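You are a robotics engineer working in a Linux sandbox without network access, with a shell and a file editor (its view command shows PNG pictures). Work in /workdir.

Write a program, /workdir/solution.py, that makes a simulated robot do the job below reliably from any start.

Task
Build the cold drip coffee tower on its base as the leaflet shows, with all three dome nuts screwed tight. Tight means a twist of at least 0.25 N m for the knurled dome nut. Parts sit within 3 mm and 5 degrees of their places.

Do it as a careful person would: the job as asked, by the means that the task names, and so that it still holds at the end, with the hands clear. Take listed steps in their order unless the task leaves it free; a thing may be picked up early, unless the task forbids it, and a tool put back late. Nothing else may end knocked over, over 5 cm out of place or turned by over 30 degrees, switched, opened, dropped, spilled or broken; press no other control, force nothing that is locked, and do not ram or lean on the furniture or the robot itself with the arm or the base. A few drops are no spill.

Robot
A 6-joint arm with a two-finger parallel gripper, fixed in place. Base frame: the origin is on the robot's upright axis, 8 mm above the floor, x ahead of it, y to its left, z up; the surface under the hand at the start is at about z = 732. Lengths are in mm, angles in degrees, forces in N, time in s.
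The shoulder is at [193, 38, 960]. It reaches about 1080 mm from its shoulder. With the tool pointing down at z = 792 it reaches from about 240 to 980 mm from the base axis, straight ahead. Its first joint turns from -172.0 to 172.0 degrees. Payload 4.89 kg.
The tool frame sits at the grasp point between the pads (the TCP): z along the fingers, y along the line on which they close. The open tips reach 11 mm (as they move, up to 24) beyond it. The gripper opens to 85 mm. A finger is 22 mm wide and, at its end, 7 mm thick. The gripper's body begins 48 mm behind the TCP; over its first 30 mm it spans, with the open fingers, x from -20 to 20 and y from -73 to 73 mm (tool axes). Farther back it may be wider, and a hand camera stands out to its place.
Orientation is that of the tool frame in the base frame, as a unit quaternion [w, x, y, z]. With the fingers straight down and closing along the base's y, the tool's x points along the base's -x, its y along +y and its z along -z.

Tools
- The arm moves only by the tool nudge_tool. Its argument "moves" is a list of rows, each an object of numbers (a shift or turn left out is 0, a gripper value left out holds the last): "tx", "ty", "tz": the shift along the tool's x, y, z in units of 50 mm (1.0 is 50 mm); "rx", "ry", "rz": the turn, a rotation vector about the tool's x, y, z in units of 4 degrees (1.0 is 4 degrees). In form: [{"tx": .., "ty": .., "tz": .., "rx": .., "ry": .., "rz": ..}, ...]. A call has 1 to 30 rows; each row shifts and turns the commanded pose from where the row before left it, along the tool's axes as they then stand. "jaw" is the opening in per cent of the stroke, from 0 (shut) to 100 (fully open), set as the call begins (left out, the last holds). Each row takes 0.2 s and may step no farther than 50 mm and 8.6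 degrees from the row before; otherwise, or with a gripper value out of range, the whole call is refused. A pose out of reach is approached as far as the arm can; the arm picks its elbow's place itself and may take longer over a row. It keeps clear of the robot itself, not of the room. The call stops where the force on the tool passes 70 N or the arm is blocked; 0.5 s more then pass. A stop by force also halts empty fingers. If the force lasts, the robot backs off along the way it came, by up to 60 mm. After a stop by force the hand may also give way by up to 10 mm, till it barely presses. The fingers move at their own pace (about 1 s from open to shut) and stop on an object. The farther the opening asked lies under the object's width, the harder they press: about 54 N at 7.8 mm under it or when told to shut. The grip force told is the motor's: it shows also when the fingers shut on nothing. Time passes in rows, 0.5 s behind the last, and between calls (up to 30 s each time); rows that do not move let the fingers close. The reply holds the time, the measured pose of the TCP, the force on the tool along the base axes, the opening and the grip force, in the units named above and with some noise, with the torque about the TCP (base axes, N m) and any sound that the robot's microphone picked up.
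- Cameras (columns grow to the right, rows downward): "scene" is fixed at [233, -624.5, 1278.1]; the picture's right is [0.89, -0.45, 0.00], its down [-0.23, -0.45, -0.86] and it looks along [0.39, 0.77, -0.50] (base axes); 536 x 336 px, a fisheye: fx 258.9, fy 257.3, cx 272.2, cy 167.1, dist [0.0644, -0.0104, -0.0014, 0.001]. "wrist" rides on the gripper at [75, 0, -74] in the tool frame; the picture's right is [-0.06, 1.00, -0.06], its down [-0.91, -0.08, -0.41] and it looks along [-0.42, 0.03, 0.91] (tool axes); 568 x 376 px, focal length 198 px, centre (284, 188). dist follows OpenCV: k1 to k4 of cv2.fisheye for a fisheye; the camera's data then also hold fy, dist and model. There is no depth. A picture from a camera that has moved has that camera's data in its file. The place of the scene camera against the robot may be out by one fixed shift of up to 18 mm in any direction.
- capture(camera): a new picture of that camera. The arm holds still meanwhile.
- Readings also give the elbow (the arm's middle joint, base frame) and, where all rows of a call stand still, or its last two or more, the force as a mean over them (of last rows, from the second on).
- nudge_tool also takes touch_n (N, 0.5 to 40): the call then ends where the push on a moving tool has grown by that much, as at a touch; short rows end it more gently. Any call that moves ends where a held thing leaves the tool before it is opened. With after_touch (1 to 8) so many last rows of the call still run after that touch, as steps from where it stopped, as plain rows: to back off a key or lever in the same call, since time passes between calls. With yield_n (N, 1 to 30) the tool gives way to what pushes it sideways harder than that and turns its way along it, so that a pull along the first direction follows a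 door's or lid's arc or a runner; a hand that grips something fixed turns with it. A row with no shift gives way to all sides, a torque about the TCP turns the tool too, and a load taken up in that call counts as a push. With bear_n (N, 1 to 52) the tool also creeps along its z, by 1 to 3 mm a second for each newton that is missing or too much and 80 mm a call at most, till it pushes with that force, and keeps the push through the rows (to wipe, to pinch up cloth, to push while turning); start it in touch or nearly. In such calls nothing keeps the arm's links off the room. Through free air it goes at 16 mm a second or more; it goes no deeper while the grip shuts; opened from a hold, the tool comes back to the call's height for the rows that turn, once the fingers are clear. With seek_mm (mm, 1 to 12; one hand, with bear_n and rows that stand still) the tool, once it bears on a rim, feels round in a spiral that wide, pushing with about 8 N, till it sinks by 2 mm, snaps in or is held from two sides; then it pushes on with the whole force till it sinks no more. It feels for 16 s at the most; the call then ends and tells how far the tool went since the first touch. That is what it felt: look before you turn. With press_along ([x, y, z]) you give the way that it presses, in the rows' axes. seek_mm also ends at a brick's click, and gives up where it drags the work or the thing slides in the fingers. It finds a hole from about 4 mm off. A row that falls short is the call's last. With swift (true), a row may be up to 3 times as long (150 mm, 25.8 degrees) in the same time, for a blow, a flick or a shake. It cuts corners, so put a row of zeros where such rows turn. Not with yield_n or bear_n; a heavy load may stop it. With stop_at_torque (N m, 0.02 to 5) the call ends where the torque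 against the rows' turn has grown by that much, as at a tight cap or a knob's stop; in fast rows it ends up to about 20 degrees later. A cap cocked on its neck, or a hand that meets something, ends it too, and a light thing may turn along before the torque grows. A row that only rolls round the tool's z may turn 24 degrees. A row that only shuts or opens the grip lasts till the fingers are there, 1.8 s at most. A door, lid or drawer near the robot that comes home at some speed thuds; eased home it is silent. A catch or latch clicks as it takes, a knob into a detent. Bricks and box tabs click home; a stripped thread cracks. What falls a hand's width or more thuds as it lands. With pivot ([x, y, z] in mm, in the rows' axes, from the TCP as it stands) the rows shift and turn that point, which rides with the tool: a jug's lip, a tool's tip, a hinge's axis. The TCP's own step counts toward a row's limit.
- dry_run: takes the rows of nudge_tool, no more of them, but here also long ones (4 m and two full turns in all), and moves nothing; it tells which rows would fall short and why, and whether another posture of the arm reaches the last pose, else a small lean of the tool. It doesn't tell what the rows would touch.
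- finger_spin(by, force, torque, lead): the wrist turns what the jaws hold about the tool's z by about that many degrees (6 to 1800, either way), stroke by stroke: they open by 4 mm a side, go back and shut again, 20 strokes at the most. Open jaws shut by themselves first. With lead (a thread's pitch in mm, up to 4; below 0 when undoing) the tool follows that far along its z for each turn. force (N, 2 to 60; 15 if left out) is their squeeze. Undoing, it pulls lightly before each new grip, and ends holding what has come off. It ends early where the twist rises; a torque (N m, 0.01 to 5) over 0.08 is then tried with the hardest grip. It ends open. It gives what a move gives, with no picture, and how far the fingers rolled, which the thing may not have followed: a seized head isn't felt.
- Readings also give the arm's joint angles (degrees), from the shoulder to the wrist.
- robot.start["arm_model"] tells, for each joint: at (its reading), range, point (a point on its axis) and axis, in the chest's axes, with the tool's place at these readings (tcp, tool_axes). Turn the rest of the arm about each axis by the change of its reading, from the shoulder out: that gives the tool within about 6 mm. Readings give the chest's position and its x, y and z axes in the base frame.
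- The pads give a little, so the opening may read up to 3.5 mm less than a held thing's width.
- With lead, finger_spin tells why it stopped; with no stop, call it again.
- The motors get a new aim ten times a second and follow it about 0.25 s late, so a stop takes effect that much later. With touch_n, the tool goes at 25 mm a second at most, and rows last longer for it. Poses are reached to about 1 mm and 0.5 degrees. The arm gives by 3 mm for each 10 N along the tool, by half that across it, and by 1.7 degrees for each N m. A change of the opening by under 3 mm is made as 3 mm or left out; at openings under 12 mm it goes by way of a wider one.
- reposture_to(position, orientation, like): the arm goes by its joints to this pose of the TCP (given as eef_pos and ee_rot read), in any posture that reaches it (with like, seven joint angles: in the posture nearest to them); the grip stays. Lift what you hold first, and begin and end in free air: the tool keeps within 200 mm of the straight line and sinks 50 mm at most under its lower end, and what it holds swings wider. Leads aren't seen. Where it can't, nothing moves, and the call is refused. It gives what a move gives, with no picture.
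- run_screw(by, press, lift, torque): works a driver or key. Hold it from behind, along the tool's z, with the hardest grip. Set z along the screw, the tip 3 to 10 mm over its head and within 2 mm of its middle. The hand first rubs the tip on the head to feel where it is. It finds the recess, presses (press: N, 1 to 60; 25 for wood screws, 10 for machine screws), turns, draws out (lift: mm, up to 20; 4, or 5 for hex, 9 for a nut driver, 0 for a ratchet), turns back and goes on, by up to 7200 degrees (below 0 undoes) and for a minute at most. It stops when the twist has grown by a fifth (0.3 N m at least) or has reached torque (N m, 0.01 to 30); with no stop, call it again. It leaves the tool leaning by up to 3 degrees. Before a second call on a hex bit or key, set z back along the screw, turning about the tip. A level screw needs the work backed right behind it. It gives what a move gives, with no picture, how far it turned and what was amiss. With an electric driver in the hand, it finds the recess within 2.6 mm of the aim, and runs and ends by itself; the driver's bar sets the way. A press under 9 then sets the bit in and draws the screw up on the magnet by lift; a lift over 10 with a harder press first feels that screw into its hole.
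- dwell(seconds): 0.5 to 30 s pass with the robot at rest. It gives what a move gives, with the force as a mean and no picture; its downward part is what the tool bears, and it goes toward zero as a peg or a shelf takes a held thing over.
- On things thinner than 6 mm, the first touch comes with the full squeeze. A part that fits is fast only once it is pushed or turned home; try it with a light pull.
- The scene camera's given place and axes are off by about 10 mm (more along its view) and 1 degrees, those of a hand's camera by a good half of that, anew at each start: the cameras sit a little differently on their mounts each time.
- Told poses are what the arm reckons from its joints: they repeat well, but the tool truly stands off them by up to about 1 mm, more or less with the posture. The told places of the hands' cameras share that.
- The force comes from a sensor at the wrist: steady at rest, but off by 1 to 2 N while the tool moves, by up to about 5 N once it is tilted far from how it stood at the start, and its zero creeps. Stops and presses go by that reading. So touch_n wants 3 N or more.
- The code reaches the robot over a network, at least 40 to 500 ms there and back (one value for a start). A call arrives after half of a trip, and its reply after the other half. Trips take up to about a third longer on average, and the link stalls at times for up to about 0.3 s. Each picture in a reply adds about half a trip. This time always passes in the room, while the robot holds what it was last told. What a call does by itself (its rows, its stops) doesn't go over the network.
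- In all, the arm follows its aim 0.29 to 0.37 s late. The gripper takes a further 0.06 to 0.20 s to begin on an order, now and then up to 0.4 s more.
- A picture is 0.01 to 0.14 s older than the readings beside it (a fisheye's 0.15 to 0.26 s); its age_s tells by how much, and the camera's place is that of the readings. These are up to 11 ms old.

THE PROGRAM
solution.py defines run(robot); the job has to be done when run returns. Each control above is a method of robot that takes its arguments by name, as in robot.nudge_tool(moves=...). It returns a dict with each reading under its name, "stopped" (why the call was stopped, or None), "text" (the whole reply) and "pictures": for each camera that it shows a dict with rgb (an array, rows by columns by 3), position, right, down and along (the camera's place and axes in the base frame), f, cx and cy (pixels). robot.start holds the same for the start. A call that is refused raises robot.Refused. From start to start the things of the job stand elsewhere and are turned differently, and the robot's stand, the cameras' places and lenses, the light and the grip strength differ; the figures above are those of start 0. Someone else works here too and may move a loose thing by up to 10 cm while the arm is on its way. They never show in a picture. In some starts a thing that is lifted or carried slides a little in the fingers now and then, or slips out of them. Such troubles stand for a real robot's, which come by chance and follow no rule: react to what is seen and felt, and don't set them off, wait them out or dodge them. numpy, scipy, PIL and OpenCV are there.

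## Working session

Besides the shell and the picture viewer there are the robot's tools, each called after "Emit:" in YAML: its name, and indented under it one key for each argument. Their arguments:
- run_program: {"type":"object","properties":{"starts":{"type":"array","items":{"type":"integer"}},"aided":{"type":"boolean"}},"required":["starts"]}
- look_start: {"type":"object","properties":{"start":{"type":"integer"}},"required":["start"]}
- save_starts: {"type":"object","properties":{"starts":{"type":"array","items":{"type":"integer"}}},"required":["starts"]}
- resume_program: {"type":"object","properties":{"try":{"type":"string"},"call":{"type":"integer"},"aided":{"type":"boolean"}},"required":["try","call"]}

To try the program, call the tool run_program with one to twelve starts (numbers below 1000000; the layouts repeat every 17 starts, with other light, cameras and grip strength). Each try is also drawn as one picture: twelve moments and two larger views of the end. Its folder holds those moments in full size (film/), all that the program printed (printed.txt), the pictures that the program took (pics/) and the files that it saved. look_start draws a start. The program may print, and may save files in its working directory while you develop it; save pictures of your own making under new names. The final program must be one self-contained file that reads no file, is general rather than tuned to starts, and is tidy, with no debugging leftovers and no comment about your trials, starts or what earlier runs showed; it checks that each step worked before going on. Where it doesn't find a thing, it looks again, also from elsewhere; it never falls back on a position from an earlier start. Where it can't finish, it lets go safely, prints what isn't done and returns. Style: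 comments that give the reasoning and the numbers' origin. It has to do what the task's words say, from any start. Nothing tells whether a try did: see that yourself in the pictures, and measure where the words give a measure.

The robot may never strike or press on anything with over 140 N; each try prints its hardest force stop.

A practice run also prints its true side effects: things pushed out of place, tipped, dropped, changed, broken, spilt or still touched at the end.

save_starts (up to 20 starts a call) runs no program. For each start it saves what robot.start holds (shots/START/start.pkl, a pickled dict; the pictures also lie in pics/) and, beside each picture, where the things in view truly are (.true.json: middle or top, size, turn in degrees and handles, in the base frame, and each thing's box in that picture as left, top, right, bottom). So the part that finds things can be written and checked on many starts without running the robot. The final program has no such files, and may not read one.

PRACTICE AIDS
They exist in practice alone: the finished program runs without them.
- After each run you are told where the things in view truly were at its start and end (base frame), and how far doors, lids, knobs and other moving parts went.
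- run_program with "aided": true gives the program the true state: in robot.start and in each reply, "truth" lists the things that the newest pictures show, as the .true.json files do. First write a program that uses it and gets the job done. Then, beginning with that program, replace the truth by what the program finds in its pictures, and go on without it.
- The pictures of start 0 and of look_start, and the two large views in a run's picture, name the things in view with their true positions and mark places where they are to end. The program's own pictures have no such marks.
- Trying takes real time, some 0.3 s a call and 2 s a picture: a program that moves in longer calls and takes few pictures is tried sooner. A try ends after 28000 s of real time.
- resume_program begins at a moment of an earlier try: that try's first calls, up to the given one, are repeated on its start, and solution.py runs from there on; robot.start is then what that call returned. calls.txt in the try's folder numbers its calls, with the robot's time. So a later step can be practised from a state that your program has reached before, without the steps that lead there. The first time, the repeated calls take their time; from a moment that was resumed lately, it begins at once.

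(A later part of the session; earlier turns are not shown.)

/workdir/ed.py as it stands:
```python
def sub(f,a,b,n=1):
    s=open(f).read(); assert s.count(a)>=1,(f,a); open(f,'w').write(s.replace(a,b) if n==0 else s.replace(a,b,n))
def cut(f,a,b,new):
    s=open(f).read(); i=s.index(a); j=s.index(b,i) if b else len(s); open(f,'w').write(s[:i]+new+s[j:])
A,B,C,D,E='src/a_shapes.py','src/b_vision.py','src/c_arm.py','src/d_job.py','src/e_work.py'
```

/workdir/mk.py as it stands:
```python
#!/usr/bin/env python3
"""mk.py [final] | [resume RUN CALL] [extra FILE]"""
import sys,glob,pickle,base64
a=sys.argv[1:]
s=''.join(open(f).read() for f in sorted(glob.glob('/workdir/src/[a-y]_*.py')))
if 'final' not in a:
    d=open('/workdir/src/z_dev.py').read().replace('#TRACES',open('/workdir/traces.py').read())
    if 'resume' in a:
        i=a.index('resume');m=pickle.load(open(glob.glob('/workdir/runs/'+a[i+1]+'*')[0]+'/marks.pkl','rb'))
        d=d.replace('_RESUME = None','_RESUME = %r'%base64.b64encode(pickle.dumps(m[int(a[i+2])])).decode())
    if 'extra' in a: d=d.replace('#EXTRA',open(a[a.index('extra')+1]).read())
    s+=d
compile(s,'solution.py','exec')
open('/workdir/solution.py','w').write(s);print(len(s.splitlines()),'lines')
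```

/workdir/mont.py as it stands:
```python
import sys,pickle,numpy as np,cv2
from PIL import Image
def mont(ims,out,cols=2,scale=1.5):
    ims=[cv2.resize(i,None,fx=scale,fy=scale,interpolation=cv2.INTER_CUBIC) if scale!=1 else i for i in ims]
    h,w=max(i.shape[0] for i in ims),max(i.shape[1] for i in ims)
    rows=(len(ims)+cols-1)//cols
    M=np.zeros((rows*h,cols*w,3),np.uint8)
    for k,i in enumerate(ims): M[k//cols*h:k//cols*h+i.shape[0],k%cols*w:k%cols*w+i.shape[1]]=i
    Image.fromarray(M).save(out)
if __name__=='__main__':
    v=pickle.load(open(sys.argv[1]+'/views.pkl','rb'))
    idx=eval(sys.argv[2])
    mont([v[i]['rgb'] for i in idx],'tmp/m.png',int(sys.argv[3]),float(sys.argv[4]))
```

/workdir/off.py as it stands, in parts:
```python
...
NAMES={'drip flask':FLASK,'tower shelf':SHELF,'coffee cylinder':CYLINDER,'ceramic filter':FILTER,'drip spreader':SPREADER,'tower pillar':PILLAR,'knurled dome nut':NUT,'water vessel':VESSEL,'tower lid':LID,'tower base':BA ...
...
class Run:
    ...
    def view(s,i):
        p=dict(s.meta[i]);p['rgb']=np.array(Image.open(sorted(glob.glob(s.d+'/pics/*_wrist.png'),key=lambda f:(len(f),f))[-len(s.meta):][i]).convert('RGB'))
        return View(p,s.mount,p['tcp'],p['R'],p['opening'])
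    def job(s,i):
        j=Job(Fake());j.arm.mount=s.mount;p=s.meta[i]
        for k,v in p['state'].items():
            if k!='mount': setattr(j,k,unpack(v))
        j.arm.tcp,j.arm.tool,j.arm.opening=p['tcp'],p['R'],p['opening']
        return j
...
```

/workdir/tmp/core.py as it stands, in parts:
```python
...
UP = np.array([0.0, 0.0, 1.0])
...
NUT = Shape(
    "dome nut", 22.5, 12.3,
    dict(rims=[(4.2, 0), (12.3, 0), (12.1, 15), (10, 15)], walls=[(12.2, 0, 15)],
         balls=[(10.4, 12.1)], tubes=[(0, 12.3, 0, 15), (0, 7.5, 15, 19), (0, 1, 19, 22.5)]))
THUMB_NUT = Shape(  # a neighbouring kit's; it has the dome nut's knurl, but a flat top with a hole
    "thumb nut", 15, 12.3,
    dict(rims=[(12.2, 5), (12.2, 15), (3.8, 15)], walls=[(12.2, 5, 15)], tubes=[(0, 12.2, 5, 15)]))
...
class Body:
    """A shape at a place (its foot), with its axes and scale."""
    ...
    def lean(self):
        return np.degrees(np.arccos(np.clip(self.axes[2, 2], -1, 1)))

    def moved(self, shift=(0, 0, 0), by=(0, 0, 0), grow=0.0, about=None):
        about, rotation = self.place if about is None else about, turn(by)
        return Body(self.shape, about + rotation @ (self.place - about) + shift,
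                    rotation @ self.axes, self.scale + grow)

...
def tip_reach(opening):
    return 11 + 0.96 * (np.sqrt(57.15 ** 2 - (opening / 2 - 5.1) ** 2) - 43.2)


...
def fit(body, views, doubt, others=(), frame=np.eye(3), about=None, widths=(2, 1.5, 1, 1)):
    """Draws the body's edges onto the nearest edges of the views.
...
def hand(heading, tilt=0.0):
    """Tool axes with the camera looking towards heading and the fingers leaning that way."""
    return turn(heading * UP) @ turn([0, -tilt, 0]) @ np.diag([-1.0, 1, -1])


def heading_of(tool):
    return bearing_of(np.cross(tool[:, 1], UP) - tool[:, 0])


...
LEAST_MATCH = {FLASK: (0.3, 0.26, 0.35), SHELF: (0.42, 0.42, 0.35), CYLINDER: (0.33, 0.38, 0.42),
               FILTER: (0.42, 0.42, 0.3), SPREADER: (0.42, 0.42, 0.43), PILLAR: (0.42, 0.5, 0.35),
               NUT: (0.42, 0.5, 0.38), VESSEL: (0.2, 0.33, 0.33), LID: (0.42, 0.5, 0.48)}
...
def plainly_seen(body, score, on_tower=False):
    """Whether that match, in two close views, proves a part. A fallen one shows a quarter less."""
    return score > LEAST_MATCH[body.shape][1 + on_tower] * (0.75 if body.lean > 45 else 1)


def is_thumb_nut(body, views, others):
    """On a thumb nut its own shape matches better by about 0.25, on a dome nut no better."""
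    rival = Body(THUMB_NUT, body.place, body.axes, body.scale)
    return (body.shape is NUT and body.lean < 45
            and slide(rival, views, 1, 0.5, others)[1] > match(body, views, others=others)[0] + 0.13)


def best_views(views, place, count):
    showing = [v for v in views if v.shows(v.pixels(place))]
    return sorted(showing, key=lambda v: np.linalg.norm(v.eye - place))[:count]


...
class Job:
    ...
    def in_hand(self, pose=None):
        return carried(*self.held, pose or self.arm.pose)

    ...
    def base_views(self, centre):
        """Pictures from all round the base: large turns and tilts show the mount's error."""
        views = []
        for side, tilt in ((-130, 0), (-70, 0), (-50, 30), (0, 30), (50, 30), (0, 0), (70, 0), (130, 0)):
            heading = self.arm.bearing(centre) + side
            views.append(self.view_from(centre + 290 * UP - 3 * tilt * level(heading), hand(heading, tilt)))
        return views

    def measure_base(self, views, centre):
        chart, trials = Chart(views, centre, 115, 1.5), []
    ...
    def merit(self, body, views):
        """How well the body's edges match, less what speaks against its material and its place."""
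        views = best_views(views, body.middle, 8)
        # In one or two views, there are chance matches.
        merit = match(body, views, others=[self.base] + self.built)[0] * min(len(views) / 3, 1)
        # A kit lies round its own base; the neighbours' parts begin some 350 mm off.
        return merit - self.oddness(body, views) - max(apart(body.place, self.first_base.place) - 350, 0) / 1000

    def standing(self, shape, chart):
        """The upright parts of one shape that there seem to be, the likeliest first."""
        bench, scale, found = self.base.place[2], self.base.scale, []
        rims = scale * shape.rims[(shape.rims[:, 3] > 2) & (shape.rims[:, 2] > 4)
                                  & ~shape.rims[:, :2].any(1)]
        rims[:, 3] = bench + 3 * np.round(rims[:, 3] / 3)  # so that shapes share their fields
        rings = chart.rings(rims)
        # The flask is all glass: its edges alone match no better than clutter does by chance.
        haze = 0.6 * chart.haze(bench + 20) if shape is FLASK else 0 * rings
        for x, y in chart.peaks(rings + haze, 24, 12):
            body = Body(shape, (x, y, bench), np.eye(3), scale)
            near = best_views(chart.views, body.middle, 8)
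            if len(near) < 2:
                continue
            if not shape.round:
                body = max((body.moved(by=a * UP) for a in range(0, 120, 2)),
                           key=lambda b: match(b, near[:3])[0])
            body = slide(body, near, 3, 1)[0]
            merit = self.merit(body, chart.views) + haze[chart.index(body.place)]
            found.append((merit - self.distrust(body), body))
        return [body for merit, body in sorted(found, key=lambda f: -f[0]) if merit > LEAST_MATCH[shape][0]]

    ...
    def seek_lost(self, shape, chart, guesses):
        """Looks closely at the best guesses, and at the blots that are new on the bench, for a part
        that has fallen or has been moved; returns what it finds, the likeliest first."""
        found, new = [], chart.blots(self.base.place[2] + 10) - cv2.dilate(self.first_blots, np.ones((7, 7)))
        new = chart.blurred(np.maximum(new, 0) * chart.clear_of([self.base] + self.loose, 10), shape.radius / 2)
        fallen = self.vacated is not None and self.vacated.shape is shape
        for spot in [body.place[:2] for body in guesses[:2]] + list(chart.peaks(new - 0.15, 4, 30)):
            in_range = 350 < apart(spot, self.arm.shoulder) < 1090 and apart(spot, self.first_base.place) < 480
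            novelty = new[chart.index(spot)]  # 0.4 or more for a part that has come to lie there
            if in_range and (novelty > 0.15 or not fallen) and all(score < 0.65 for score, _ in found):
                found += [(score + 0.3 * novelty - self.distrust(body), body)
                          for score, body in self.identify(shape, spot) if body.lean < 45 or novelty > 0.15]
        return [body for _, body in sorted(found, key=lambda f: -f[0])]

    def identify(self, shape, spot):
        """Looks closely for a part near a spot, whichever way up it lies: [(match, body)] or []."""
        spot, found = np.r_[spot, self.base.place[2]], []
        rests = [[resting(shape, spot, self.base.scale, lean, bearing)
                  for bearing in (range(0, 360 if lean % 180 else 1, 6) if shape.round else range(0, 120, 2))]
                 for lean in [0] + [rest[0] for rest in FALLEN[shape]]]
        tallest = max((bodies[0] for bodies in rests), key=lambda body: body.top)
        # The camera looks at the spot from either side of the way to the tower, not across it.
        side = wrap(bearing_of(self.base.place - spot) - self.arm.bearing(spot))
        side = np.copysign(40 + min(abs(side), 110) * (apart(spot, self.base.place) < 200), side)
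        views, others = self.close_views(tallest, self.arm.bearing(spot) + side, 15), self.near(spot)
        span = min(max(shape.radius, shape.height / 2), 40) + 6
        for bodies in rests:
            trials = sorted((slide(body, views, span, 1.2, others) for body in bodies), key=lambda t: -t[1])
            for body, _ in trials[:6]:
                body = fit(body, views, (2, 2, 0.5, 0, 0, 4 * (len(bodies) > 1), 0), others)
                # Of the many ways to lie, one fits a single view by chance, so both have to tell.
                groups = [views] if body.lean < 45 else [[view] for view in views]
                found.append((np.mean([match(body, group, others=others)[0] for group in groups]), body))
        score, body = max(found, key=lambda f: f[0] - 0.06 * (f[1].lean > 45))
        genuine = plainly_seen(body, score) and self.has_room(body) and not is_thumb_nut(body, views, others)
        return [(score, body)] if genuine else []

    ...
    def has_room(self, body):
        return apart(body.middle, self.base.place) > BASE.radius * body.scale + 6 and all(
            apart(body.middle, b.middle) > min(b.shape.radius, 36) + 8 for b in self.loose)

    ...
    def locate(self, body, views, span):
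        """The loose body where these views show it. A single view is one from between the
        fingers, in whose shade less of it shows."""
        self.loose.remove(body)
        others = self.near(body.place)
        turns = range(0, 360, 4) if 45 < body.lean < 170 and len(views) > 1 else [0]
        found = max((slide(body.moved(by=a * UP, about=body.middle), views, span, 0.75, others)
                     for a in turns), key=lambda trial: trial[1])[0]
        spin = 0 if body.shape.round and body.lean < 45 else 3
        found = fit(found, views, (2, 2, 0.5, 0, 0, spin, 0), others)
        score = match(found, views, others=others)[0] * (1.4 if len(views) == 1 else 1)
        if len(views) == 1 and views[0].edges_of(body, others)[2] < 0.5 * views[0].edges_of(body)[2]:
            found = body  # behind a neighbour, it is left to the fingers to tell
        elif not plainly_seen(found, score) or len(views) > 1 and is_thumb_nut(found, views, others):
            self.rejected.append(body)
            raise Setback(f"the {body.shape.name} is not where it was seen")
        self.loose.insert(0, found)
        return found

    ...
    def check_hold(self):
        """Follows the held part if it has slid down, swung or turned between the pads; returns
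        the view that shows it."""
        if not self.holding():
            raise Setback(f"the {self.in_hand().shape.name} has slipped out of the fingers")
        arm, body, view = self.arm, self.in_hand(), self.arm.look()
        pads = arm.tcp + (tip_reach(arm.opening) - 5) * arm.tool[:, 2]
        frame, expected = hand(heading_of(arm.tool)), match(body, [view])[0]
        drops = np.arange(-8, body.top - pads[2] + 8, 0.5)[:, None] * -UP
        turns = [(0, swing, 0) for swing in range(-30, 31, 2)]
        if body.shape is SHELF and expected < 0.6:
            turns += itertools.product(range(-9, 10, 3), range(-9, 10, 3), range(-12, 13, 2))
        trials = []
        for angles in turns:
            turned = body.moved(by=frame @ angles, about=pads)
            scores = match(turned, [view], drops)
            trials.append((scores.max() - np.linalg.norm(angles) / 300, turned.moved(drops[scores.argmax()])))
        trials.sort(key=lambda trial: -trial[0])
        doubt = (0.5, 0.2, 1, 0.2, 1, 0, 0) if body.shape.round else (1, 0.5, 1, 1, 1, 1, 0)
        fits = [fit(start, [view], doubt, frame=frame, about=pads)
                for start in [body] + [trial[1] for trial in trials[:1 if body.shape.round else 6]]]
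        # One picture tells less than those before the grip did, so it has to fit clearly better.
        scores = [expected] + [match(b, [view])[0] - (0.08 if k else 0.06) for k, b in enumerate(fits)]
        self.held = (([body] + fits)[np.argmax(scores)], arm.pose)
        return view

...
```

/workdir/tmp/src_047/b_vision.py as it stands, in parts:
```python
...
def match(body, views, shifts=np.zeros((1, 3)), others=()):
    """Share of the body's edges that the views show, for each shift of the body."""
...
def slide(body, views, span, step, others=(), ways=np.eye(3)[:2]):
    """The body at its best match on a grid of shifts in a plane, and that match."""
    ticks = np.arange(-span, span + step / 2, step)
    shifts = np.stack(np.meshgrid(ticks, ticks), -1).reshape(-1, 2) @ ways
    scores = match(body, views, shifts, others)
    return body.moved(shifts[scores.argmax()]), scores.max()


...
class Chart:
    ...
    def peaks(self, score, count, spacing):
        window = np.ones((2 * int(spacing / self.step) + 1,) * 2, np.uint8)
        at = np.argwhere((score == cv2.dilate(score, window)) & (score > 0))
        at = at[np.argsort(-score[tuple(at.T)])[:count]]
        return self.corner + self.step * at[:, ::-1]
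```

View /workdir/tmp/m.png

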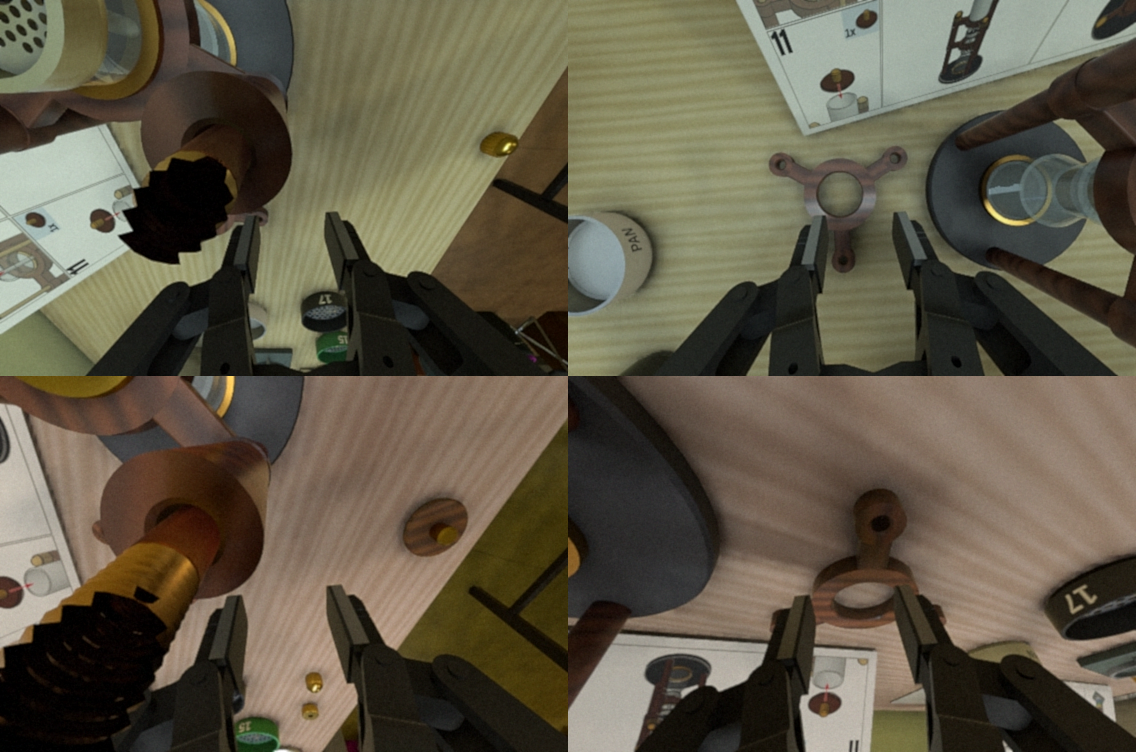

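```bash
cd /workdir && cat > e2.py <<'EOF'
from ed import *
cut(D,'def is_thumb_nut(','def best_views','''def thumb_nut_lead(body, views, others=()):
    """By how much a thumb nut's shape matches better than a standing dome nut's. On a thumb nut
    that is about 0.07 from afar and 0.25 from close by; on a dome nut it is 0 or less."""
    if body.shape is not NUT or body.lean > 45:
        return 0
    rival = Body(THUMB_NUT, body.place, body.axes, body.scale)
    return slide(rival, views, 2, 0.5, others)[1] - match(body, views, others=others)[0]


''')
sub(D,'''        # A kit lies round its own base; the neighbours' parts begin some 350 mm off.
        return merit - self.oddness(body, views) - max(''','''        merit -= self.oddness(body, views) + 2 * max(thumb_nut_lead(body, views), 0)
        # A kit lies round its own base; the neighbours' parts begin some 350 mm off.
        return merit - max(''')
sub(D,'''        return [body for merit, body in sorted(found, key=lambda f: -f[0]) if merit > LEAST_MATCH[shape][0]]''',
'''        # A lost part is looked for closely, so that poorer guesses are worth having.
        least = LEAST_MATCH[shape][0] - 0.15 * bool(self.first_found)
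        return [body for merit, body in sorted(found, key=lambda f: -f[0]) if merit > least]''')
sub(D,'''        for spot in [body.place[:2] for body in guesses[:2]] + list(chart.peaks(new - 0.15, 4, 30)):''',
'''        for spot in [body.place[:2] for body in guesses[:2]] + list(chart.peaks(new - 0.15, 4, 30)):''')
sub(D,'''        return [body for _, body in sorted(found, key=lambda f: -f[0])]

    def identify''','''        self.rejected += [] if found else guesses[:2]
        return [body for _, body in sorted(found, key=lambda f: -f[0])]

    def identify''')
sub(D,'''        genuine = plainly_seen(body, score) and self.has_room(body) and not is_thumb_nut(body, views, others)
        return [(score, body)] if genuine else []''','''        # The kit's own parts are odd by 0.2 at the most, in a view in which nothing hides them.
        oddness = min(self.oddness(body, group) for group in (views, views[1:]))
        genuine = plainly_seen(body, score) and oddness < 0.25 and thumb_nut_lead(body, views, others) < 0.13
        return [(score - oddness, body)] if genuine and self.has_room(body) else []''')
sub(E,"len(views) > 1 and is_thumb_nut(found, views, others):","len(views) > 1 and thumb_nut_lead(found, views, others) > 0.13:")
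EOF
python3 e2.py; grep -n "def slide" -A14 src/b_vision.py; cat t66.py
```

```text
174:def slide(body, views, span, step, others=(), ways=np.eye(3)[:2]):
175-    """The body at its best match on a grid of shifts in a plane, and that match."""
176-    ticks = np.arange(-span, span + step / 2, step)
177-    shifts = np.stack(np.meshgrid(ticks, ticks), -1).reshape(-1, 2) @ ways
178-    scores = match(body, views, shifts, others)
179-    return body.moved(shifts[scores.argmax()]), scores.max()
180-
181-
182-def fit(body, views, doubt, others=(), frame=np.eye(3), about=None, widths=(2, 1.5, 1, 1)):
183-    """Draws the body's edges onto the nearest edges of the views.
184-
185-    doubt holds how far off the body may be: three shifts and three turns (about
186-    a point, in the axes of frame) and the scale; a zero pins that freedom.
187-    widths are the search widths in pixels, round by round.
188-    """
import re,glob
import numpy as np
n=0
for f in sorted(glob.glob('runs/03[3-9]_*/log.txt')+glob.glob('runs/04*/log.txt')):
    prev=None
    for l in open(f):
        if 'as_gripped' in l: prev=None
        m=re.search(r'p(\d+) t\d+\]\s+check_hold\s+=> \S+ (.*?)@\[(.*?)\] lean(\S+).*?err\[(.*?)\] tilt(\S+) m(\S+) intool \[(.*?)\]',l)
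        if not m: continue
        n+=1
        it=np.array(m[8].split(),float);e=np.array(m[5].split(),float)
        if m[2]!='shelf' and prev is not None and np.linalg.norm(it-prev[0])>2:
            print(f[5:-8],'p'+m[1],m[2],'lean %s->%s tilt %s->%s m %s->%s'%(prev[1],m[4],prev[2],m[6],prev[3],m[7]),'d',(it-prev[0]).round(1),'err',e)
        prev=(it,m[4],m[6],m[7])
print(n)
```

```bash
cd /workdir && cat > t71.py <<'EOF'
from off import *
import re,off
from multiprocessing import Pool
TN={v:k for k,v in NAMES.items()}
def f(d):
    out=[]
    try: r=Run(os.path.basename(d))
    except Exception: return out
    prev=None
    for l in open(d+'/log.txt'):
        m=re.search(r'p(\d+) t\d+\]\s+check_hold\s+=> \S+ (.*?)@\[(.*?)\] lean(\S+).*?err\[(.*?)\] tilt(\S+) m(\S+) intool \[(.*?)\]',l)
        if not m or m[2]=='shelf': continue
        p=int(m[1]);j=r.job(p);body=j.in_hand()
        if abs(float(m[4])-body.lean)<1 and abs(float(m[6])-body.lean)<1.5: continue
        arm=j.arm;view=r.view(p)
        pads = arm.tcp + (tip_reach(arm.opening) - 5) * arm.tool[:, 2]
        frame, expected = hand(heading_of(arm.tool)), match(body, [view])[0]
        drops = np.arange(-8, body.top - pads[2] + 8, 0.5)[:, None] * -UP
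        res=[]
        for sw in range(-30,31,2):
            t=body.moved(by=frame@(0,sw,0),about=pads);s=match(t,[view],drops);res.append((s.max()-abs(sw)/300,sw,t.moved(drops[s.argmax()])))
        b=max(res,key=lambda x:x[0]);z=[x for x in res if x[1]==0][0]
        fb=fit(b[2],[view],(0.5,0.2,1,0.2,1,0,0),frame=frame,about=pads);f0=fit(body,[view],(0.5,0.2,1,0.2,1,0,0),frame=frame,about=pads)
        fz=fit(z[2],[view],(0.5,0.2,1,0,0,0,0),frame=frame,about=pads)
        fb=max((fb,f0),key=lambda b:match(b,[view])[0])
        out.append('%s p%d %s exp lean%.1f true%s got%s | m exp%.2f slid%.2f(%.1f) swung%.2f(lean%.1f) gain%.2f'%(d[5:],p,m[2],body.lean,m[6],m[4],expected,match(fz,[view])[0],fz.place[2]-body.place[2],match(fb,[view])[0],fb.lean,match(fb,[view])[0]-match(fz,[view])[0]))
    return out
with Pool(4) as P: R=sum(P.map(f,sorted(glob.glob('runs/039_start*')+glob.glob('runs/04[0267]_start*'))),[])
print(len(R));print('\n'.join(R[:90]))
EOF
time python3 t71.py
```

```text
123
039_start100 p139 dome nut exp lean0.3 true1 got6.2 | m exp0.73 slid0.86(-4.6) swung0.95(lean6.2) gain0.09
039_start100 p140 dome nut exp lean0.1 true6 got0.1 | m exp0.94 slid0.95(0.8) swung0.95(lean0.3) gain0.00
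039_start100 p165 dome nut exp lean0.5 true0 got4.4 | m exp0.53 slid0.58(0.6) swung0.63(lean4.4) gain0.05
039_start100 p166 dome nut exp lean0.3 true4 got0.3 | m exp0.79 slid0.78(-0.1) swung0.78(lean0.2) gain0.00
039_start100 p167 dome nut exp lean0.4 true4 got0.4 | m exp0.76 slid0.79(-0.3) swung0.79(lean1.9) gain0.00
039_start84 p144 dome nut exp lean0.3 true0 got3.6 | m exp0.59 slid0.65(-0.7) swung0.67(lean3.6) gain0.02
039_start87 p155 dome nut exp lean0.0 true0 got2.0 | m exp0.60 slid0.71(0.8) swung0.78(lean2.0) gain0.06
039_start87 p156 dome nut exp lean0.2 true2 got2.3 | m exp0.44 slid0.44(-0.2) swung0.52(lean2.3) gain0.08
039_start87 p158 dome nut exp lean0.2 true1 got1.9 | m exp0.59 slid0.62(1.8) swung0.67(lean1.9) gain0.05
039_start87 p161 dome nut exp lean0.3 true2 got0.3 | m exp0.62 slid0.62(-0.0) swung0.65(lean1.6) gain0.03
039_start89 p89 pillar exp lean0.2 true0 got10.5 | m exp0.40 slid0.46(0.1) swung0.49(lean10.5) gain0.02
039_start89 p90 pillar exp lean0.1 true10 got10.1 | m exp0.35 slid0.41(-0.5) swung0.67(lean10.1) gain0.27
039_start89 p110 dome nut exp lean0.5 true0 got1.8 | m exp0.60 slid0.64(-0.2) swung0.72(lean1.8) gain0.07
039_start89 p111 dome nut exp lean0.3 true2 got0.3 | m exp0.66 slid0.65(0.2) swung0.69(lean1.9) gain0.04
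039_start89 p133 dome nut exp lean0.2 true0 got3.8 | m exp0.53 slid0.60(-0.6) swung0.66(lean3.8) gain0.06
039_start90 p197 dome nut exp lean0.0 true0 got4.0 | m exp0.45 slid0.62(-1.3) swung0.72(lean4.0) gain0.10
039_start90 p198 dome nut exp lean0.3 true4 got0.3 | m exp0.51 slid0.50(0.0) swung0.52(lean2.2) gain0.02
039_start90 p199 dome nut exp lean0.3 true4 got0.3 | m exp0.51 slid0.52(0.2) swung0.52(lean0.3) gain0.00
039_start91 p110 dome nut exp lean0.5 true0 got2.2 | m exp0.65 slid0.71(0.1) swung0.76(lean2.2) gain0.05
039_start91 p111 dome nut exp lean0.1 true2 got0.1 | m exp0.65 slid0.66(0.3) swung0.67(lean0.0) gain0.00
039_start91 p120 dome nut exp lean0.0 true0 got2.0 | m exp0.63 slid0.78(0.6) swung0.81(lean2.0) gain0.03
039_start91 p121 dome nut exp lean0.0 true2 got0.0 | m exp0.76 slid0.75(0.0) swung0.75(lean0.1) gain-0.00
039_start91 p122 dome nut exp lean0.0 true2 got0.0 | m exp0.66 slid0.70(-0.4) swung0.70(lean0.0) gain0.00
039_start93 p128 dome nut exp lean0.0 true0 got1.7 | m exp0.82 slid0.88(0.1) swung0.92(lean1.7) gain0.04
039_start93 p129 dome nut exp lean0.3 true2 got0.3 | m exp0.83 slid0.82(-0.3) swung0.82(lean0.4) gain-0.00
039_start93 p130 dome nut exp lean0.2 true2 got0.2 | m exp0.77 slid0.81(-0.5) swung0.83(lean0.1) gain0.02
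040_start101 p82 drip spreader exp lean0.3 true4 got4.3 | m exp0.09 slid0.41(5.3) swung0.59(lean4.3) gain0.18
040_start101 p93 pillar exp lean0.5 true2 got0.5 | m exp0.85 slid0.84(-0.1) swung0.88(lean5.9) gain0.04
040_start101 p95 pillar exp lean0.4 true2 got0.4 | m exp0.87 slid0.90(-0.2) swung0.93(lean0.3) gain0.03
040_start101 p264 dome nut exp lean0.2 true0 got3.6 | m exp0.49 slid0.60(1.2) swung0.62(lean3.6) gain0.01
040_start101 p265 dome nut exp lean0.2 true4 got0.2 | m exp0.65 slid0.67(-0.4) swung0.66(lean0.3) gain-0.00
040_start119 p88 pillar exp lean0.4 true0 got6.0 | m exp0.73 slid0.74(-0.1) swung0.81(lean6.0) gain0.07
040_start119 p89 pillar exp lean0.3 true6 got6.8 | m exp0.43 slid0.82(-2.9) swung0.91(lean6.8) gain0.09
040_start128 p186 dome nut exp lean0.0 true0 got3.8 | m exp0.40 slid0.57(-1.4) swung0.67(lean3.8) gain0.10
040_start134 p115 pillar exp lean90.0 true90 got86.0 | m exp0.66 slid0.82(0.5) swung0.84(lean86.0) gain0.03
040_start134 p116 pillar exp lean0.1 true4 got0.7 | m exp0.53 slid0.65(2.2) swung0.66(lean0.7) gain0.01
040_start134 p175 dome nut exp lean0.3 true0 got2.1 | m exp0.88 slid0.93(-1.8) swung0.99(lean2.1) gain0.07
040_start134 p176 dome nut exp lean0.1 true2 got0.1 | m exp0.99 slid0.99(0.1) swung0.99(lean0.6) gain0.00
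040_start99 p70 pillar exp lean0.2 true0 got2.1 | m exp0.49 slid0.68(1.0) swung0.70(lean2.1) gain0.02
040_start99 p71 pillar exp lean0.3 true2 got0.3 | m exp0.56 slid0.62(-0.4) swung0.63(lean2.1) gain0.01
040_start99 p72 pillar exp lean0.3 true1 got2.2 | m exp0.30 slid0.41(-1.1) swung0.49(lean2.2) gain0.09
042_start140 p110 dome nut exp lean0.0 true0 got2.1 | m exp0.36 slid0.50(-0.5) swung0.53(lean2.1) gain0.03
042_start140 p111 dome nut exp lean0.2 true2 got0.2 | m exp0.53 slid0.47(0.9) swung0.56(lean2.2) gain0.09
042_start140 p134 dome nut exp lean0.4 true0 got2.1 | m exp0.42 slid0.49(-0.4) swung0.52(lean2.1) gain0.03
042_start140 p135 dome nut exp lean0.1 true2 got0.1 | m exp0.57 slid0.58(-0.1) swung0.58(lean0.2) gain-0.00
042_start140 p136 dome nut exp lean0.1 true2 got0.1 | m exp0.57 slid0.57(0.3) swung0.56(lean0.4) gain-0.01
042_start140 p137 dome nut exp lean0.1 true2 got0.1 | m exp0.59 slid0.56(0.2) swung0.56(lean0.2) gain0.00
042_start142 p152 dome nut exp lean0.0 true0 got2.0 | m exp0.60 slid0.84(0.6) swung0.87(lean2.0) gain0.03
042_start142 p153 dome nut exp lean0.3 true2 got0.3 | m exp0.72 slid0.73(-0.2) swung0.73(lean0.4) gain-0.01
042_start142 p154 dome nut exp lean0.3 true2 got0.3 | m exp0.67 slid0.68(-0.1) swung0.68(lean0.5) gain0.00
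042_start143 p72 pillar exp lean0.2 true0 got1.7 | m exp0.30 slid0.40(-1.7) swung0.42(lean1.7) gain0.02
042_start143 p90 pillar exp lean0.4 true0 got2.1 | m exp0.54 slid0.63(0.7) swung0.63(lean2.1) gain-0.00
042_start143 p91 pillar exp lean0.2 true2 got0.2 | m exp0.50 slid0.50(0.5) swung0.54(lean1.7) gain0.04
042_start143 p92 pillar exp lean0.2 true2 got0.2 | m exp0.52 slid0.51(-0.0) swung0.53(lean1.8) gain0.02
042_start143 p93 pillar exp lean0.4 true1 got3.7 | m exp0.20 slid0.26(-0.9) swung0.35(lean3.7) gain0.08
042_start143 p122 dome nut exp lean0.4 true0 got2.2 | m exp0.48 slid0.56(-0.8) swung0.57(lean2.2) gain0.02
042_start143 p123 dome nut exp lean0.1 true2 got0.1 | m exp0.51 slid0.52(0.3) swung0.52(lean0.2) gain0.00
042_start147 p83 ceramic filter exp lean0.4 true0 got1.9 | m exp0.64 slid0.70(0.5) swung0.73(lean1.9) gain0.03
042_start147 p159 dome nut exp lean0.1 true1 got4.0 | m exp0.51 slid0.54(0.7) swung0.59(lean4.0) gain0.05
042_start147 p160 dome nut exp lean0.3 true5 got0.3 | m exp0.58 slid0.62(-0.4) swung0.62(lean0.4) gain-0.00
042_start148 p136 dome nut exp lean0.1 true0 got3.9 | m exp0.58 slid0.64(-0.6) swung0.67(lean3.9) gain0.03
042_start148 p137 dome nut exp lean0.2 true4 got0.2 | m exp0.66 slid0.66(-0.0) swung0.66(lean0.2) gain-0.00
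042_start151 p137 dome nut exp lean0.0 true0 got1.8 | m exp0.68 slid0.74(0.3) swung0.76(lean1.8) gain0.03
042_start151 p138 dome nut exp lean0.2 true2 got0.2 | m exp0.70 slid0.71(0.0) swung0.71(lean0.2) gain0.00
042_start151 p139 dome nut exp lean0.2 true2 got0.2 | m exp0.62 slid0.65(-0.6) swung0.65(lean0.2) gain-0.00
042_start151 p148 dome nut exp lean0.1 true0 got2.0 | m exp0.63 slid0.76(0.7) swung0.79(lean2.0) gain0.03
042_start151 p149 dome nut exp lean0.1 true2 got0.1 | m exp0.73 slid0.74(-0.1) swung0.74(lean0.2) gain0.00
042_start151 p150 dome nut exp lean0.1 true2 got0.1 | m exp0.72 slid0.72(-0.0) swung0.72(lean0.2) gain0.00
042_start151 p159 dome nut exp lean0.0 true0 got1.8 | m exp0.62 slid0.61(0.1) swung0.71(lean1.8) gain0.11
042_start151 p192 dome nut exp lean0.2 true0 got2.2 | m exp0.22 slid0.36(7.9) swung0.36(lean2.2) gain0.01
042_start152 p134 dome nut exp lean0.0 true0 got1.7 | m exp0.76 slid0.82(0.4) swung0.90(lean1.7) gain0.08
046_start200 p133 dome nut exp lean0.0 true0 got1.8 | m exp0.33 slid0.55(1.6) swung0.58(lean1.8) gain0.03
046_start200 p134 dome nut exp lean0.2 true2 got0.0 | m exp0.52 slid0.61(-1.4) swung0.61(lean0.1) gain-0.00
046_start200 p135 dome nut exp lean0.2 true2 got0.2 | m exp0.63 slid0.65(0.2) swung0.66(lean0.4) gain0.00
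046_start203 p91 pillar exp lean0.2 true1 got6.1 | m exp0.86 slid0.84(-0.5) swung0.94(lean6.1) gain0.10
046_start203 p92 pillar exp lean0.2 true7 got7.6 | m exp0.78 slid0.81(0.3) swung0.86(lean7.6) gain0.06
046_start203 p158 dome nut exp lean0.1 true0 got3.8 | m exp0.37 slid0.43(-0.9) swung0.52(lean3.8) gain0.08
046_start203 p159 dome nut exp lean0.3 true2 got0.3 | m exp0.47 slid0.50(0.3) swung0.50(lean0.4) gain0.00
046_start207 p140 dome nut exp lean0.0 true0 got2.1 | m exp0.58 slid0.63(0.4) swung0.70(lean2.1) gain0.06
046_start207 p141 dome nut exp lean0.3 true2 got0.3 | m exp0.74 slid0.74(-0.1) swung0.77(lean1.5) gain0.02
046_start207 p142 dome nut exp lean0.3 true2 got0.3 | m exp0.68 slid0.69(-0.2) swung0.69(lean0.2) gain0.00
046_start207 p151 dome nut exp lean0.0 true0 got2.0 | m exp0.71 slid0.76(0.4) swung0.81(lean2.0) gain0.05
046_start207 p152 dome nut exp lean0.4 true2 got0.4 | m exp0.63 slid0.64(-0.0) swung0.67(lean0.4) gain0.02
046_start207 p153 dome nut exp lean0.2 true2 got0.2 | m exp0.72 slid0.69(0.3) swung0.69(lean0.2) gain-0.00
046_start208 p110 dome nut exp lean0.3 true1 got1.9 | m exp0.24 slid0.61(-3.4) swung0.61(lean1.9) gain0.00
046_start208 p111 dome nut exp lean0.1 true2 got0.1 | m exp0.55 slid0.64(-0.8) swung0.64(lean0.1) gain-0.00
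046_start208 p154 dome nut exp lean0.2 true0 got3.9 | m exp0.53 slid0.53(-0.8) swung0.63(lean3.9) gain0.09
046_start208 p155 dome nut exp lean0.3 true4 got0.3 | m exp0.61 slid0.61(0.0) swung0.61(lean0.3) gain0.00
046_start209 p128 dome nut exp lean0.0 true0 got4.0 | m exp0.65 slid0.68(-0.3) swung0.78(lean4.0) gain0.10
046_start209 p129 dome nut exp lean0.1 true4 got0.1 | m exp0.46 slid0.51(-0.4) swung0.51(lean0.2) gain0.00
real	0m6.207s
user	0m11.222s
sys	0m0.573s
```

```bash
cd /workdir && cat > e3.py <<'EOF'
from ed import *
cut(E,'        trials = []\n        for angles in turns:','        return view\n\n    # ---- taking','''        trials = {}
        for angles in turns:
            turned = body.moved(by=frame @ angles, about=pads)
            scores = match(turned, [view], drops)
            trials[angles] = (scores.max() - np.linalg.norm(angles) / 300, turned.moved(drops[scores.argmax()]))
        best = [trial[1] for trial in sorted(trials.values(), key=lambda trial: -trial[0])]
        # One picture tells less than those before the grip did, so it has to fit clearly better.
        # On a round part's few edges, some swing fits better by up to 0.11 by mere chance.
        starts = [(body, 0.06), (trials[0, 0, 0][1], 0.08)]
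        starts += [(best[0], 0.22)] if body.shape.round else [(start, 0.08) for start in best[:6]]
        doubt = (0.5, 0.2, 1, 0.2, 0.5, 0, 0) if body.shape.round else (1, 0.5, 1, 1, 1, 1, 0)
        fits = [(expected, body)]
        for start, margin in starts:
            fitted = fit(start, [view], doubt, frame=frame, about=pads)
            fits.append((match(fitted, [view])[0] - margin, fitted))
        self.held = (max(fits, key=lambda f: f[0])[1], arm.pose)
''')
EOF
python3 e3.py
cat > t72.py <<'EOF'
from off import *
import re,off
from multiprocessing import Pool
TN={v:k for k,v in NAMES.items()}
def f(d):
    out=[]
    try: r=Run(os.path.basename(d))
    except Exception: return out
    for l in open(d+'/log.txt'):
        m=re.search(r'p(\d+) t\d+\]\s+check_hold\s+=> \S+ (.*?)@\[(.*?)\] lean(\S+).*?err\[(.*?)\] tilt(\S+) m(\S+) intool \[(.*?)\]',l)
        if not m or m[2]=='shelf': continue
        p=int(m[1]);j=r.job(p);body=j.in_hand()
        if abs(float(m[6])-body.lean)>1.2 or body.lean>10: continue
        true=np.array(m[3].split(),float)-np.array(m[5].split(),float)
        view=r.view(p);j.arm.look=lambda:view;j.holding=lambda:True
        j.check_hold();b=j.held[0]
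        e0=np.array(m[5].split(),float);e=b.place-true
        out.append((np.hypot(*e0[:2]),abs(e0[2]),float(m[4]),np.hypot(*e[:2]),abs(e[2]),b.lean,d[5:],p,m[2]))
    return out
with Pool(4) as P: R=sum(P.map(f,sorted(glob.glob('runs/039_start*')+glob.glob('runs/04[0267]_start*'))),[])
A=np.array([x[:6] for x in R]);print(len(A));print(np.percentile(A,[50,90,99,100],axis=0))
for x in R:
    if x[3]>1.6 or x[4]>2.5 or x[5]>2: print(np.round(x[:6],1),x[6:])
EOF
time python3 t72.py
```

```text
2028
[[  0.71   0.5    0.2    0.71   0.5    0.15]
 [  1.3    1.3    0.4    1.3    1.22   0.36]
 [  1.91   2.3    2.2    1.85   2.1    0.52]
 [507.77 177.2   10.5  507.78 177.17   0.88]]
[2.7 4.6 6.2 0.9 3.9 0.2] ('039_start100', 139, 'dome nut')
[1.9 0.8 0.1 1.9 0.8 0.1] ('039_start84', 26, 'flask')
[1.7 0.6 0.1 1.7 0.6 0.1] ('039_start84', 45, 'coffee cylinder')
[1.6 0.9 0.2 1.6 0.9 0.2] ('039_start84', 54, 'ceramic filter')
[2.3 0.4 0.9 2.1 0.3 0.3] ('039_start84', 70, 'pillar')
[1.8 0.1 0.3 1.8 0.1 0.3] ('039_start84', 79, 'pillar')
[1.6 0.5 0.1 1.6 0.5 0.1] ('039_start84', 88, 'pillar')
[2.  0.1 0.4 2.  0.1 0.4] ('039_start84', 89, 'pillar')
[1.7 1.8 0.4 1.7 1.8 0.3] ('039_start84', 143, 'dome nut')
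[1.8 0.3 3.6 1.9 1.7 0.3] ('039_start84', 144, 'dome nut')
[1.6 1.1 0.3 1.7 1.1 0.3] ('039_start84', 154, 'dome nut')
[1.7 0.1 0.  1.7 0.1 0. ] ('039_start84', 173, 'lid')
[1.9 1.3 0.  1.9 1.3 0. ] ('039_start87', 90, 'pillar')
[1.6 1.3 0.2 1.6 1.3 0.2] ('039_start87', 145, 'dome nut')
[1.9 0.8 0.1 1.9 0.8 0.1] ('040_start101', 83, 'drip spreader')
[1.7 0.2 0.2 1.7 0.2 0.2] ('040_start101', 91, 'pillar')
[1.6 0.5 0.2 1.6 0.5 0.2] ('040_start101', 92, 'pillar')
[1.3 0.2 0.6 1.6 0.5 0.6] ('040_start124', 119, 'dome nut')
[1.6 0.4 0.2 1.6 0.4 0.2] ('040_start99', 26, 'flask')
[1.9 0.1 0.  1.9 0.1 0. ] ('040_start99', 44, 'coffee cylinder')
[1.8 0.2 0.1 1.8 0.2 0.1] ('040_start99', 91, 'pillar')
[2.  0.7 0.  2.  0.7 0. ] ('042_start140', 25, 'flask')
[1.7 0.7 0.2 1.7 0.7 0.2] ('042_start140', 27, 'flask')
[2.1 1.1 0.2 2.1 1.1 0.2] ('042_start140', 44, 'coffee cylinder')
[1.6 0.6 0.1 1.6 0.6 0.1] ('042_start140', 46, 'coffee cylinder')
[1.7 0.8 0.  1.7 0.8 0. ] ('042_start140', 53, 'ceramic filter')
[2.1 1.3 0.1 2.1 1.3 0.1] ('042_start140', 54, 'ceramic filter')
[1.6 0.1 0.2 1.6 0.1 0.2] ('042_start140', 62, 'drip spreader')
[1.9 1.2 0.2 1.9 1.2 0.2] ('042_start140', 108, 'dome nut')
[2.5 0.2 0.  2.5 0.2 0. ] ('042_start140', 146, 'water vessel')
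[1.7 1.2 0.2 1.7 1.2 0.2] ('042_start140', 156, 'lid')
[1.7 0.4 0.1 1.7 0.4 0.1] ('042_start145', 90, 'pillar')
[1.6 0.7 0.2 1.6 0.7 0.2] ('042_start145', 151, 'lid')
[1.7 1.  0.1 1.6 1.  0.2] ('042_start146', 79, 'pillar')
[1.5 2.8 0.5 1.6 2.7 0.3] ('042_start147', 107, 'pillar')
[1.5 2.7 0.  1.5 2.7 0. ] ('042_start147', 108, 'pillar')
[1.3 2.5 0.2 1.3 2.5 0.2] ('042_start147', 116, 'pillar')
[1.7 1.4 0.4 1.7 1.4 0.4] ('042_start147', 148, 'dome nut')
[1.9 0.6 0.3 1.9 0.6 0.3] ('042_start148', 62, 'drip spreader')
[1.7 1.4 0.2 1.7 1.4 0.2] ('042_start148', 148, 'dome nut')
[507.8 177.2   0.2 507.8 177.2   0. ] ('042_start151', 191, 'dome nut')
[123.7  49.9   2.2 124.   49.9   0.2] ('042_start151', 192, 'dome nut')
[123.2  20.8   0.1 123.2  20.8   0.1] ('042_start151', 193, 'dome nut')
[1.9 0.5 0.2 1.9 0.5 0.2] ('042_start169', 46, 'coffee cylinder')
[1.7 0.7 0.  1.8 0.7 0. ] ('042_start169', 78, 'pillar')
[1.6 1.5 0.2 1.6 1.5 0.2] ('042_start169', 109, 'dome nut')
[1.7 0.3 0.4 1.7 0.3 0.4] ('046_start200', 72, 'pillar')
[1.6 0.8 0.2 1.6 0.8 0.2] ('046_start203', 93, 'pillar')
[1.8 0.7 0.2 1.7 0.7 0.1] ('046_start203', 94, 'pillar')
[1.6 1.  0.3 1.8 1.  0.2] ('046_start204', 70, 'pillar')
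[1.7 1.1 0.3 1.8 1.1 0.4] ('046_start204', 72, 'pillar')
[1.8 0.3 0.4 1.8 0.3 0.4] ('046_start204', 73, 'pillar')
[1.7 0.4 0.  1.7 0.4 0. ] ('046_start207', 76, 'ceramic filter')
[2.  0.  0.5 2.  0.  0.5] ('046_start207', 77, 'ceramic filter')
[2.1 0.3 0.2 2.1 0.3 0.2] ('046_start207', 78, 'ceramic filter')
[1.7 1.3 0.  1.7 1.3 0. ] ('046_start207', 83, 'drip spreader')
[1.9 0.1 0.5 1.9 0.1 0.5] ('046_start210', 71, 'pillar')
[1.6 0.4 0.1 1.6 0.4 0.1] ('046_start210', 72, 'pillar')
[1.7 0.7 0.3 1.7 0.7 0.1] ('046_start210', 110, 'dome nut')
[1.8 0.3 0.  1.8 0.3 0. ] ('047_start214', 25, 'flask')
[1.7 0.4 0.  1.7 0.4 0. ] ('047_start214', 53, 'ceramic filter')
[1.6 0.1 0.1 1.6 0.1 0.1] ('047_start214', 54, 'ceramic filter')
[1.9 0.1 0.1 1.9 0.1 0.1] ('047_start214', 55, 'ceramic filter')
[1.7 0.4 0.  1.7 0.4 0. ] ('047_start214', 60, 'drip spreader')
[1.4 2.8 0.2 1.4 2.8 0.2] ('047_start215', 117, 'pillar')
[1.6 2.6 0.1 1.6 2.6 0.1] ('047_start215', 118, 'pillar')
[1.4 2.7 0.2 1.4 2.7 0.2] ('047_start215', 119, 'pillar')
[1.3 2.7 0.3 1.3 2.7 0.3] ('047_start215', 120, 'pillar')
[1.  2.7 0.3 1.  2.7 0.3] ('047_start215', 121, 'pillar')
[1.6 0.6 0.1 1.6 0.6 0.1] ('047_start215', 157, 'dome nut')
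[0.4 2.5 0.4 0.4 2.5 0.4] ('047_start219', 132, 'dome nut')
[1.7 0.6 0.2 1.7 0.6 0.2] ('047_start220', 26, 'flask')
[1.7 0.7 0.2 1.7 0.7 0.2] ('047_start220', 27, 'flask')
[1.6 0.4 0.2 1.6 0.4 0.2] ('047_start220', 62, 'drip spreader')
[1.8 0.  0.3 1.8 0.  0.3] ('047_start220', 133, 'dome nut')
[1.7 0.5 0.3 1.7 0.5 0.3] ('047_start220', 134, 'dome nut')
[1.8 0.1 0.1 1.8 0.1 0.1] ('047_start220', 143, 'water vessel')
[1.7 0.8 0.4 1.7 0.8 0.4] ('047_start221', 54, 'ceramic filter')
[1.7 0.5 0.  1.7 0.5 0. ] ('047_start221', 121, 'pillar')
[1.7 0.1 0.4 1.7 0.1 0.4] ('047_start221', 122, 'pillar')
real	1m21.308s
user	2m37.017s
sys	0m2.212s
```

```bash
cd /workdir && ./mk.py && python3 -c "import off" && python3 chk.py tmp/core.py; rm -rf tmp/src_048; cp -r src tmp/src_048; df -h /workdir | tail -1
```

```text
2064 lines
undefined self in top
unused globals {'run'}
unused members set()
/dev/vda        252G   12G   70G  14% /
```

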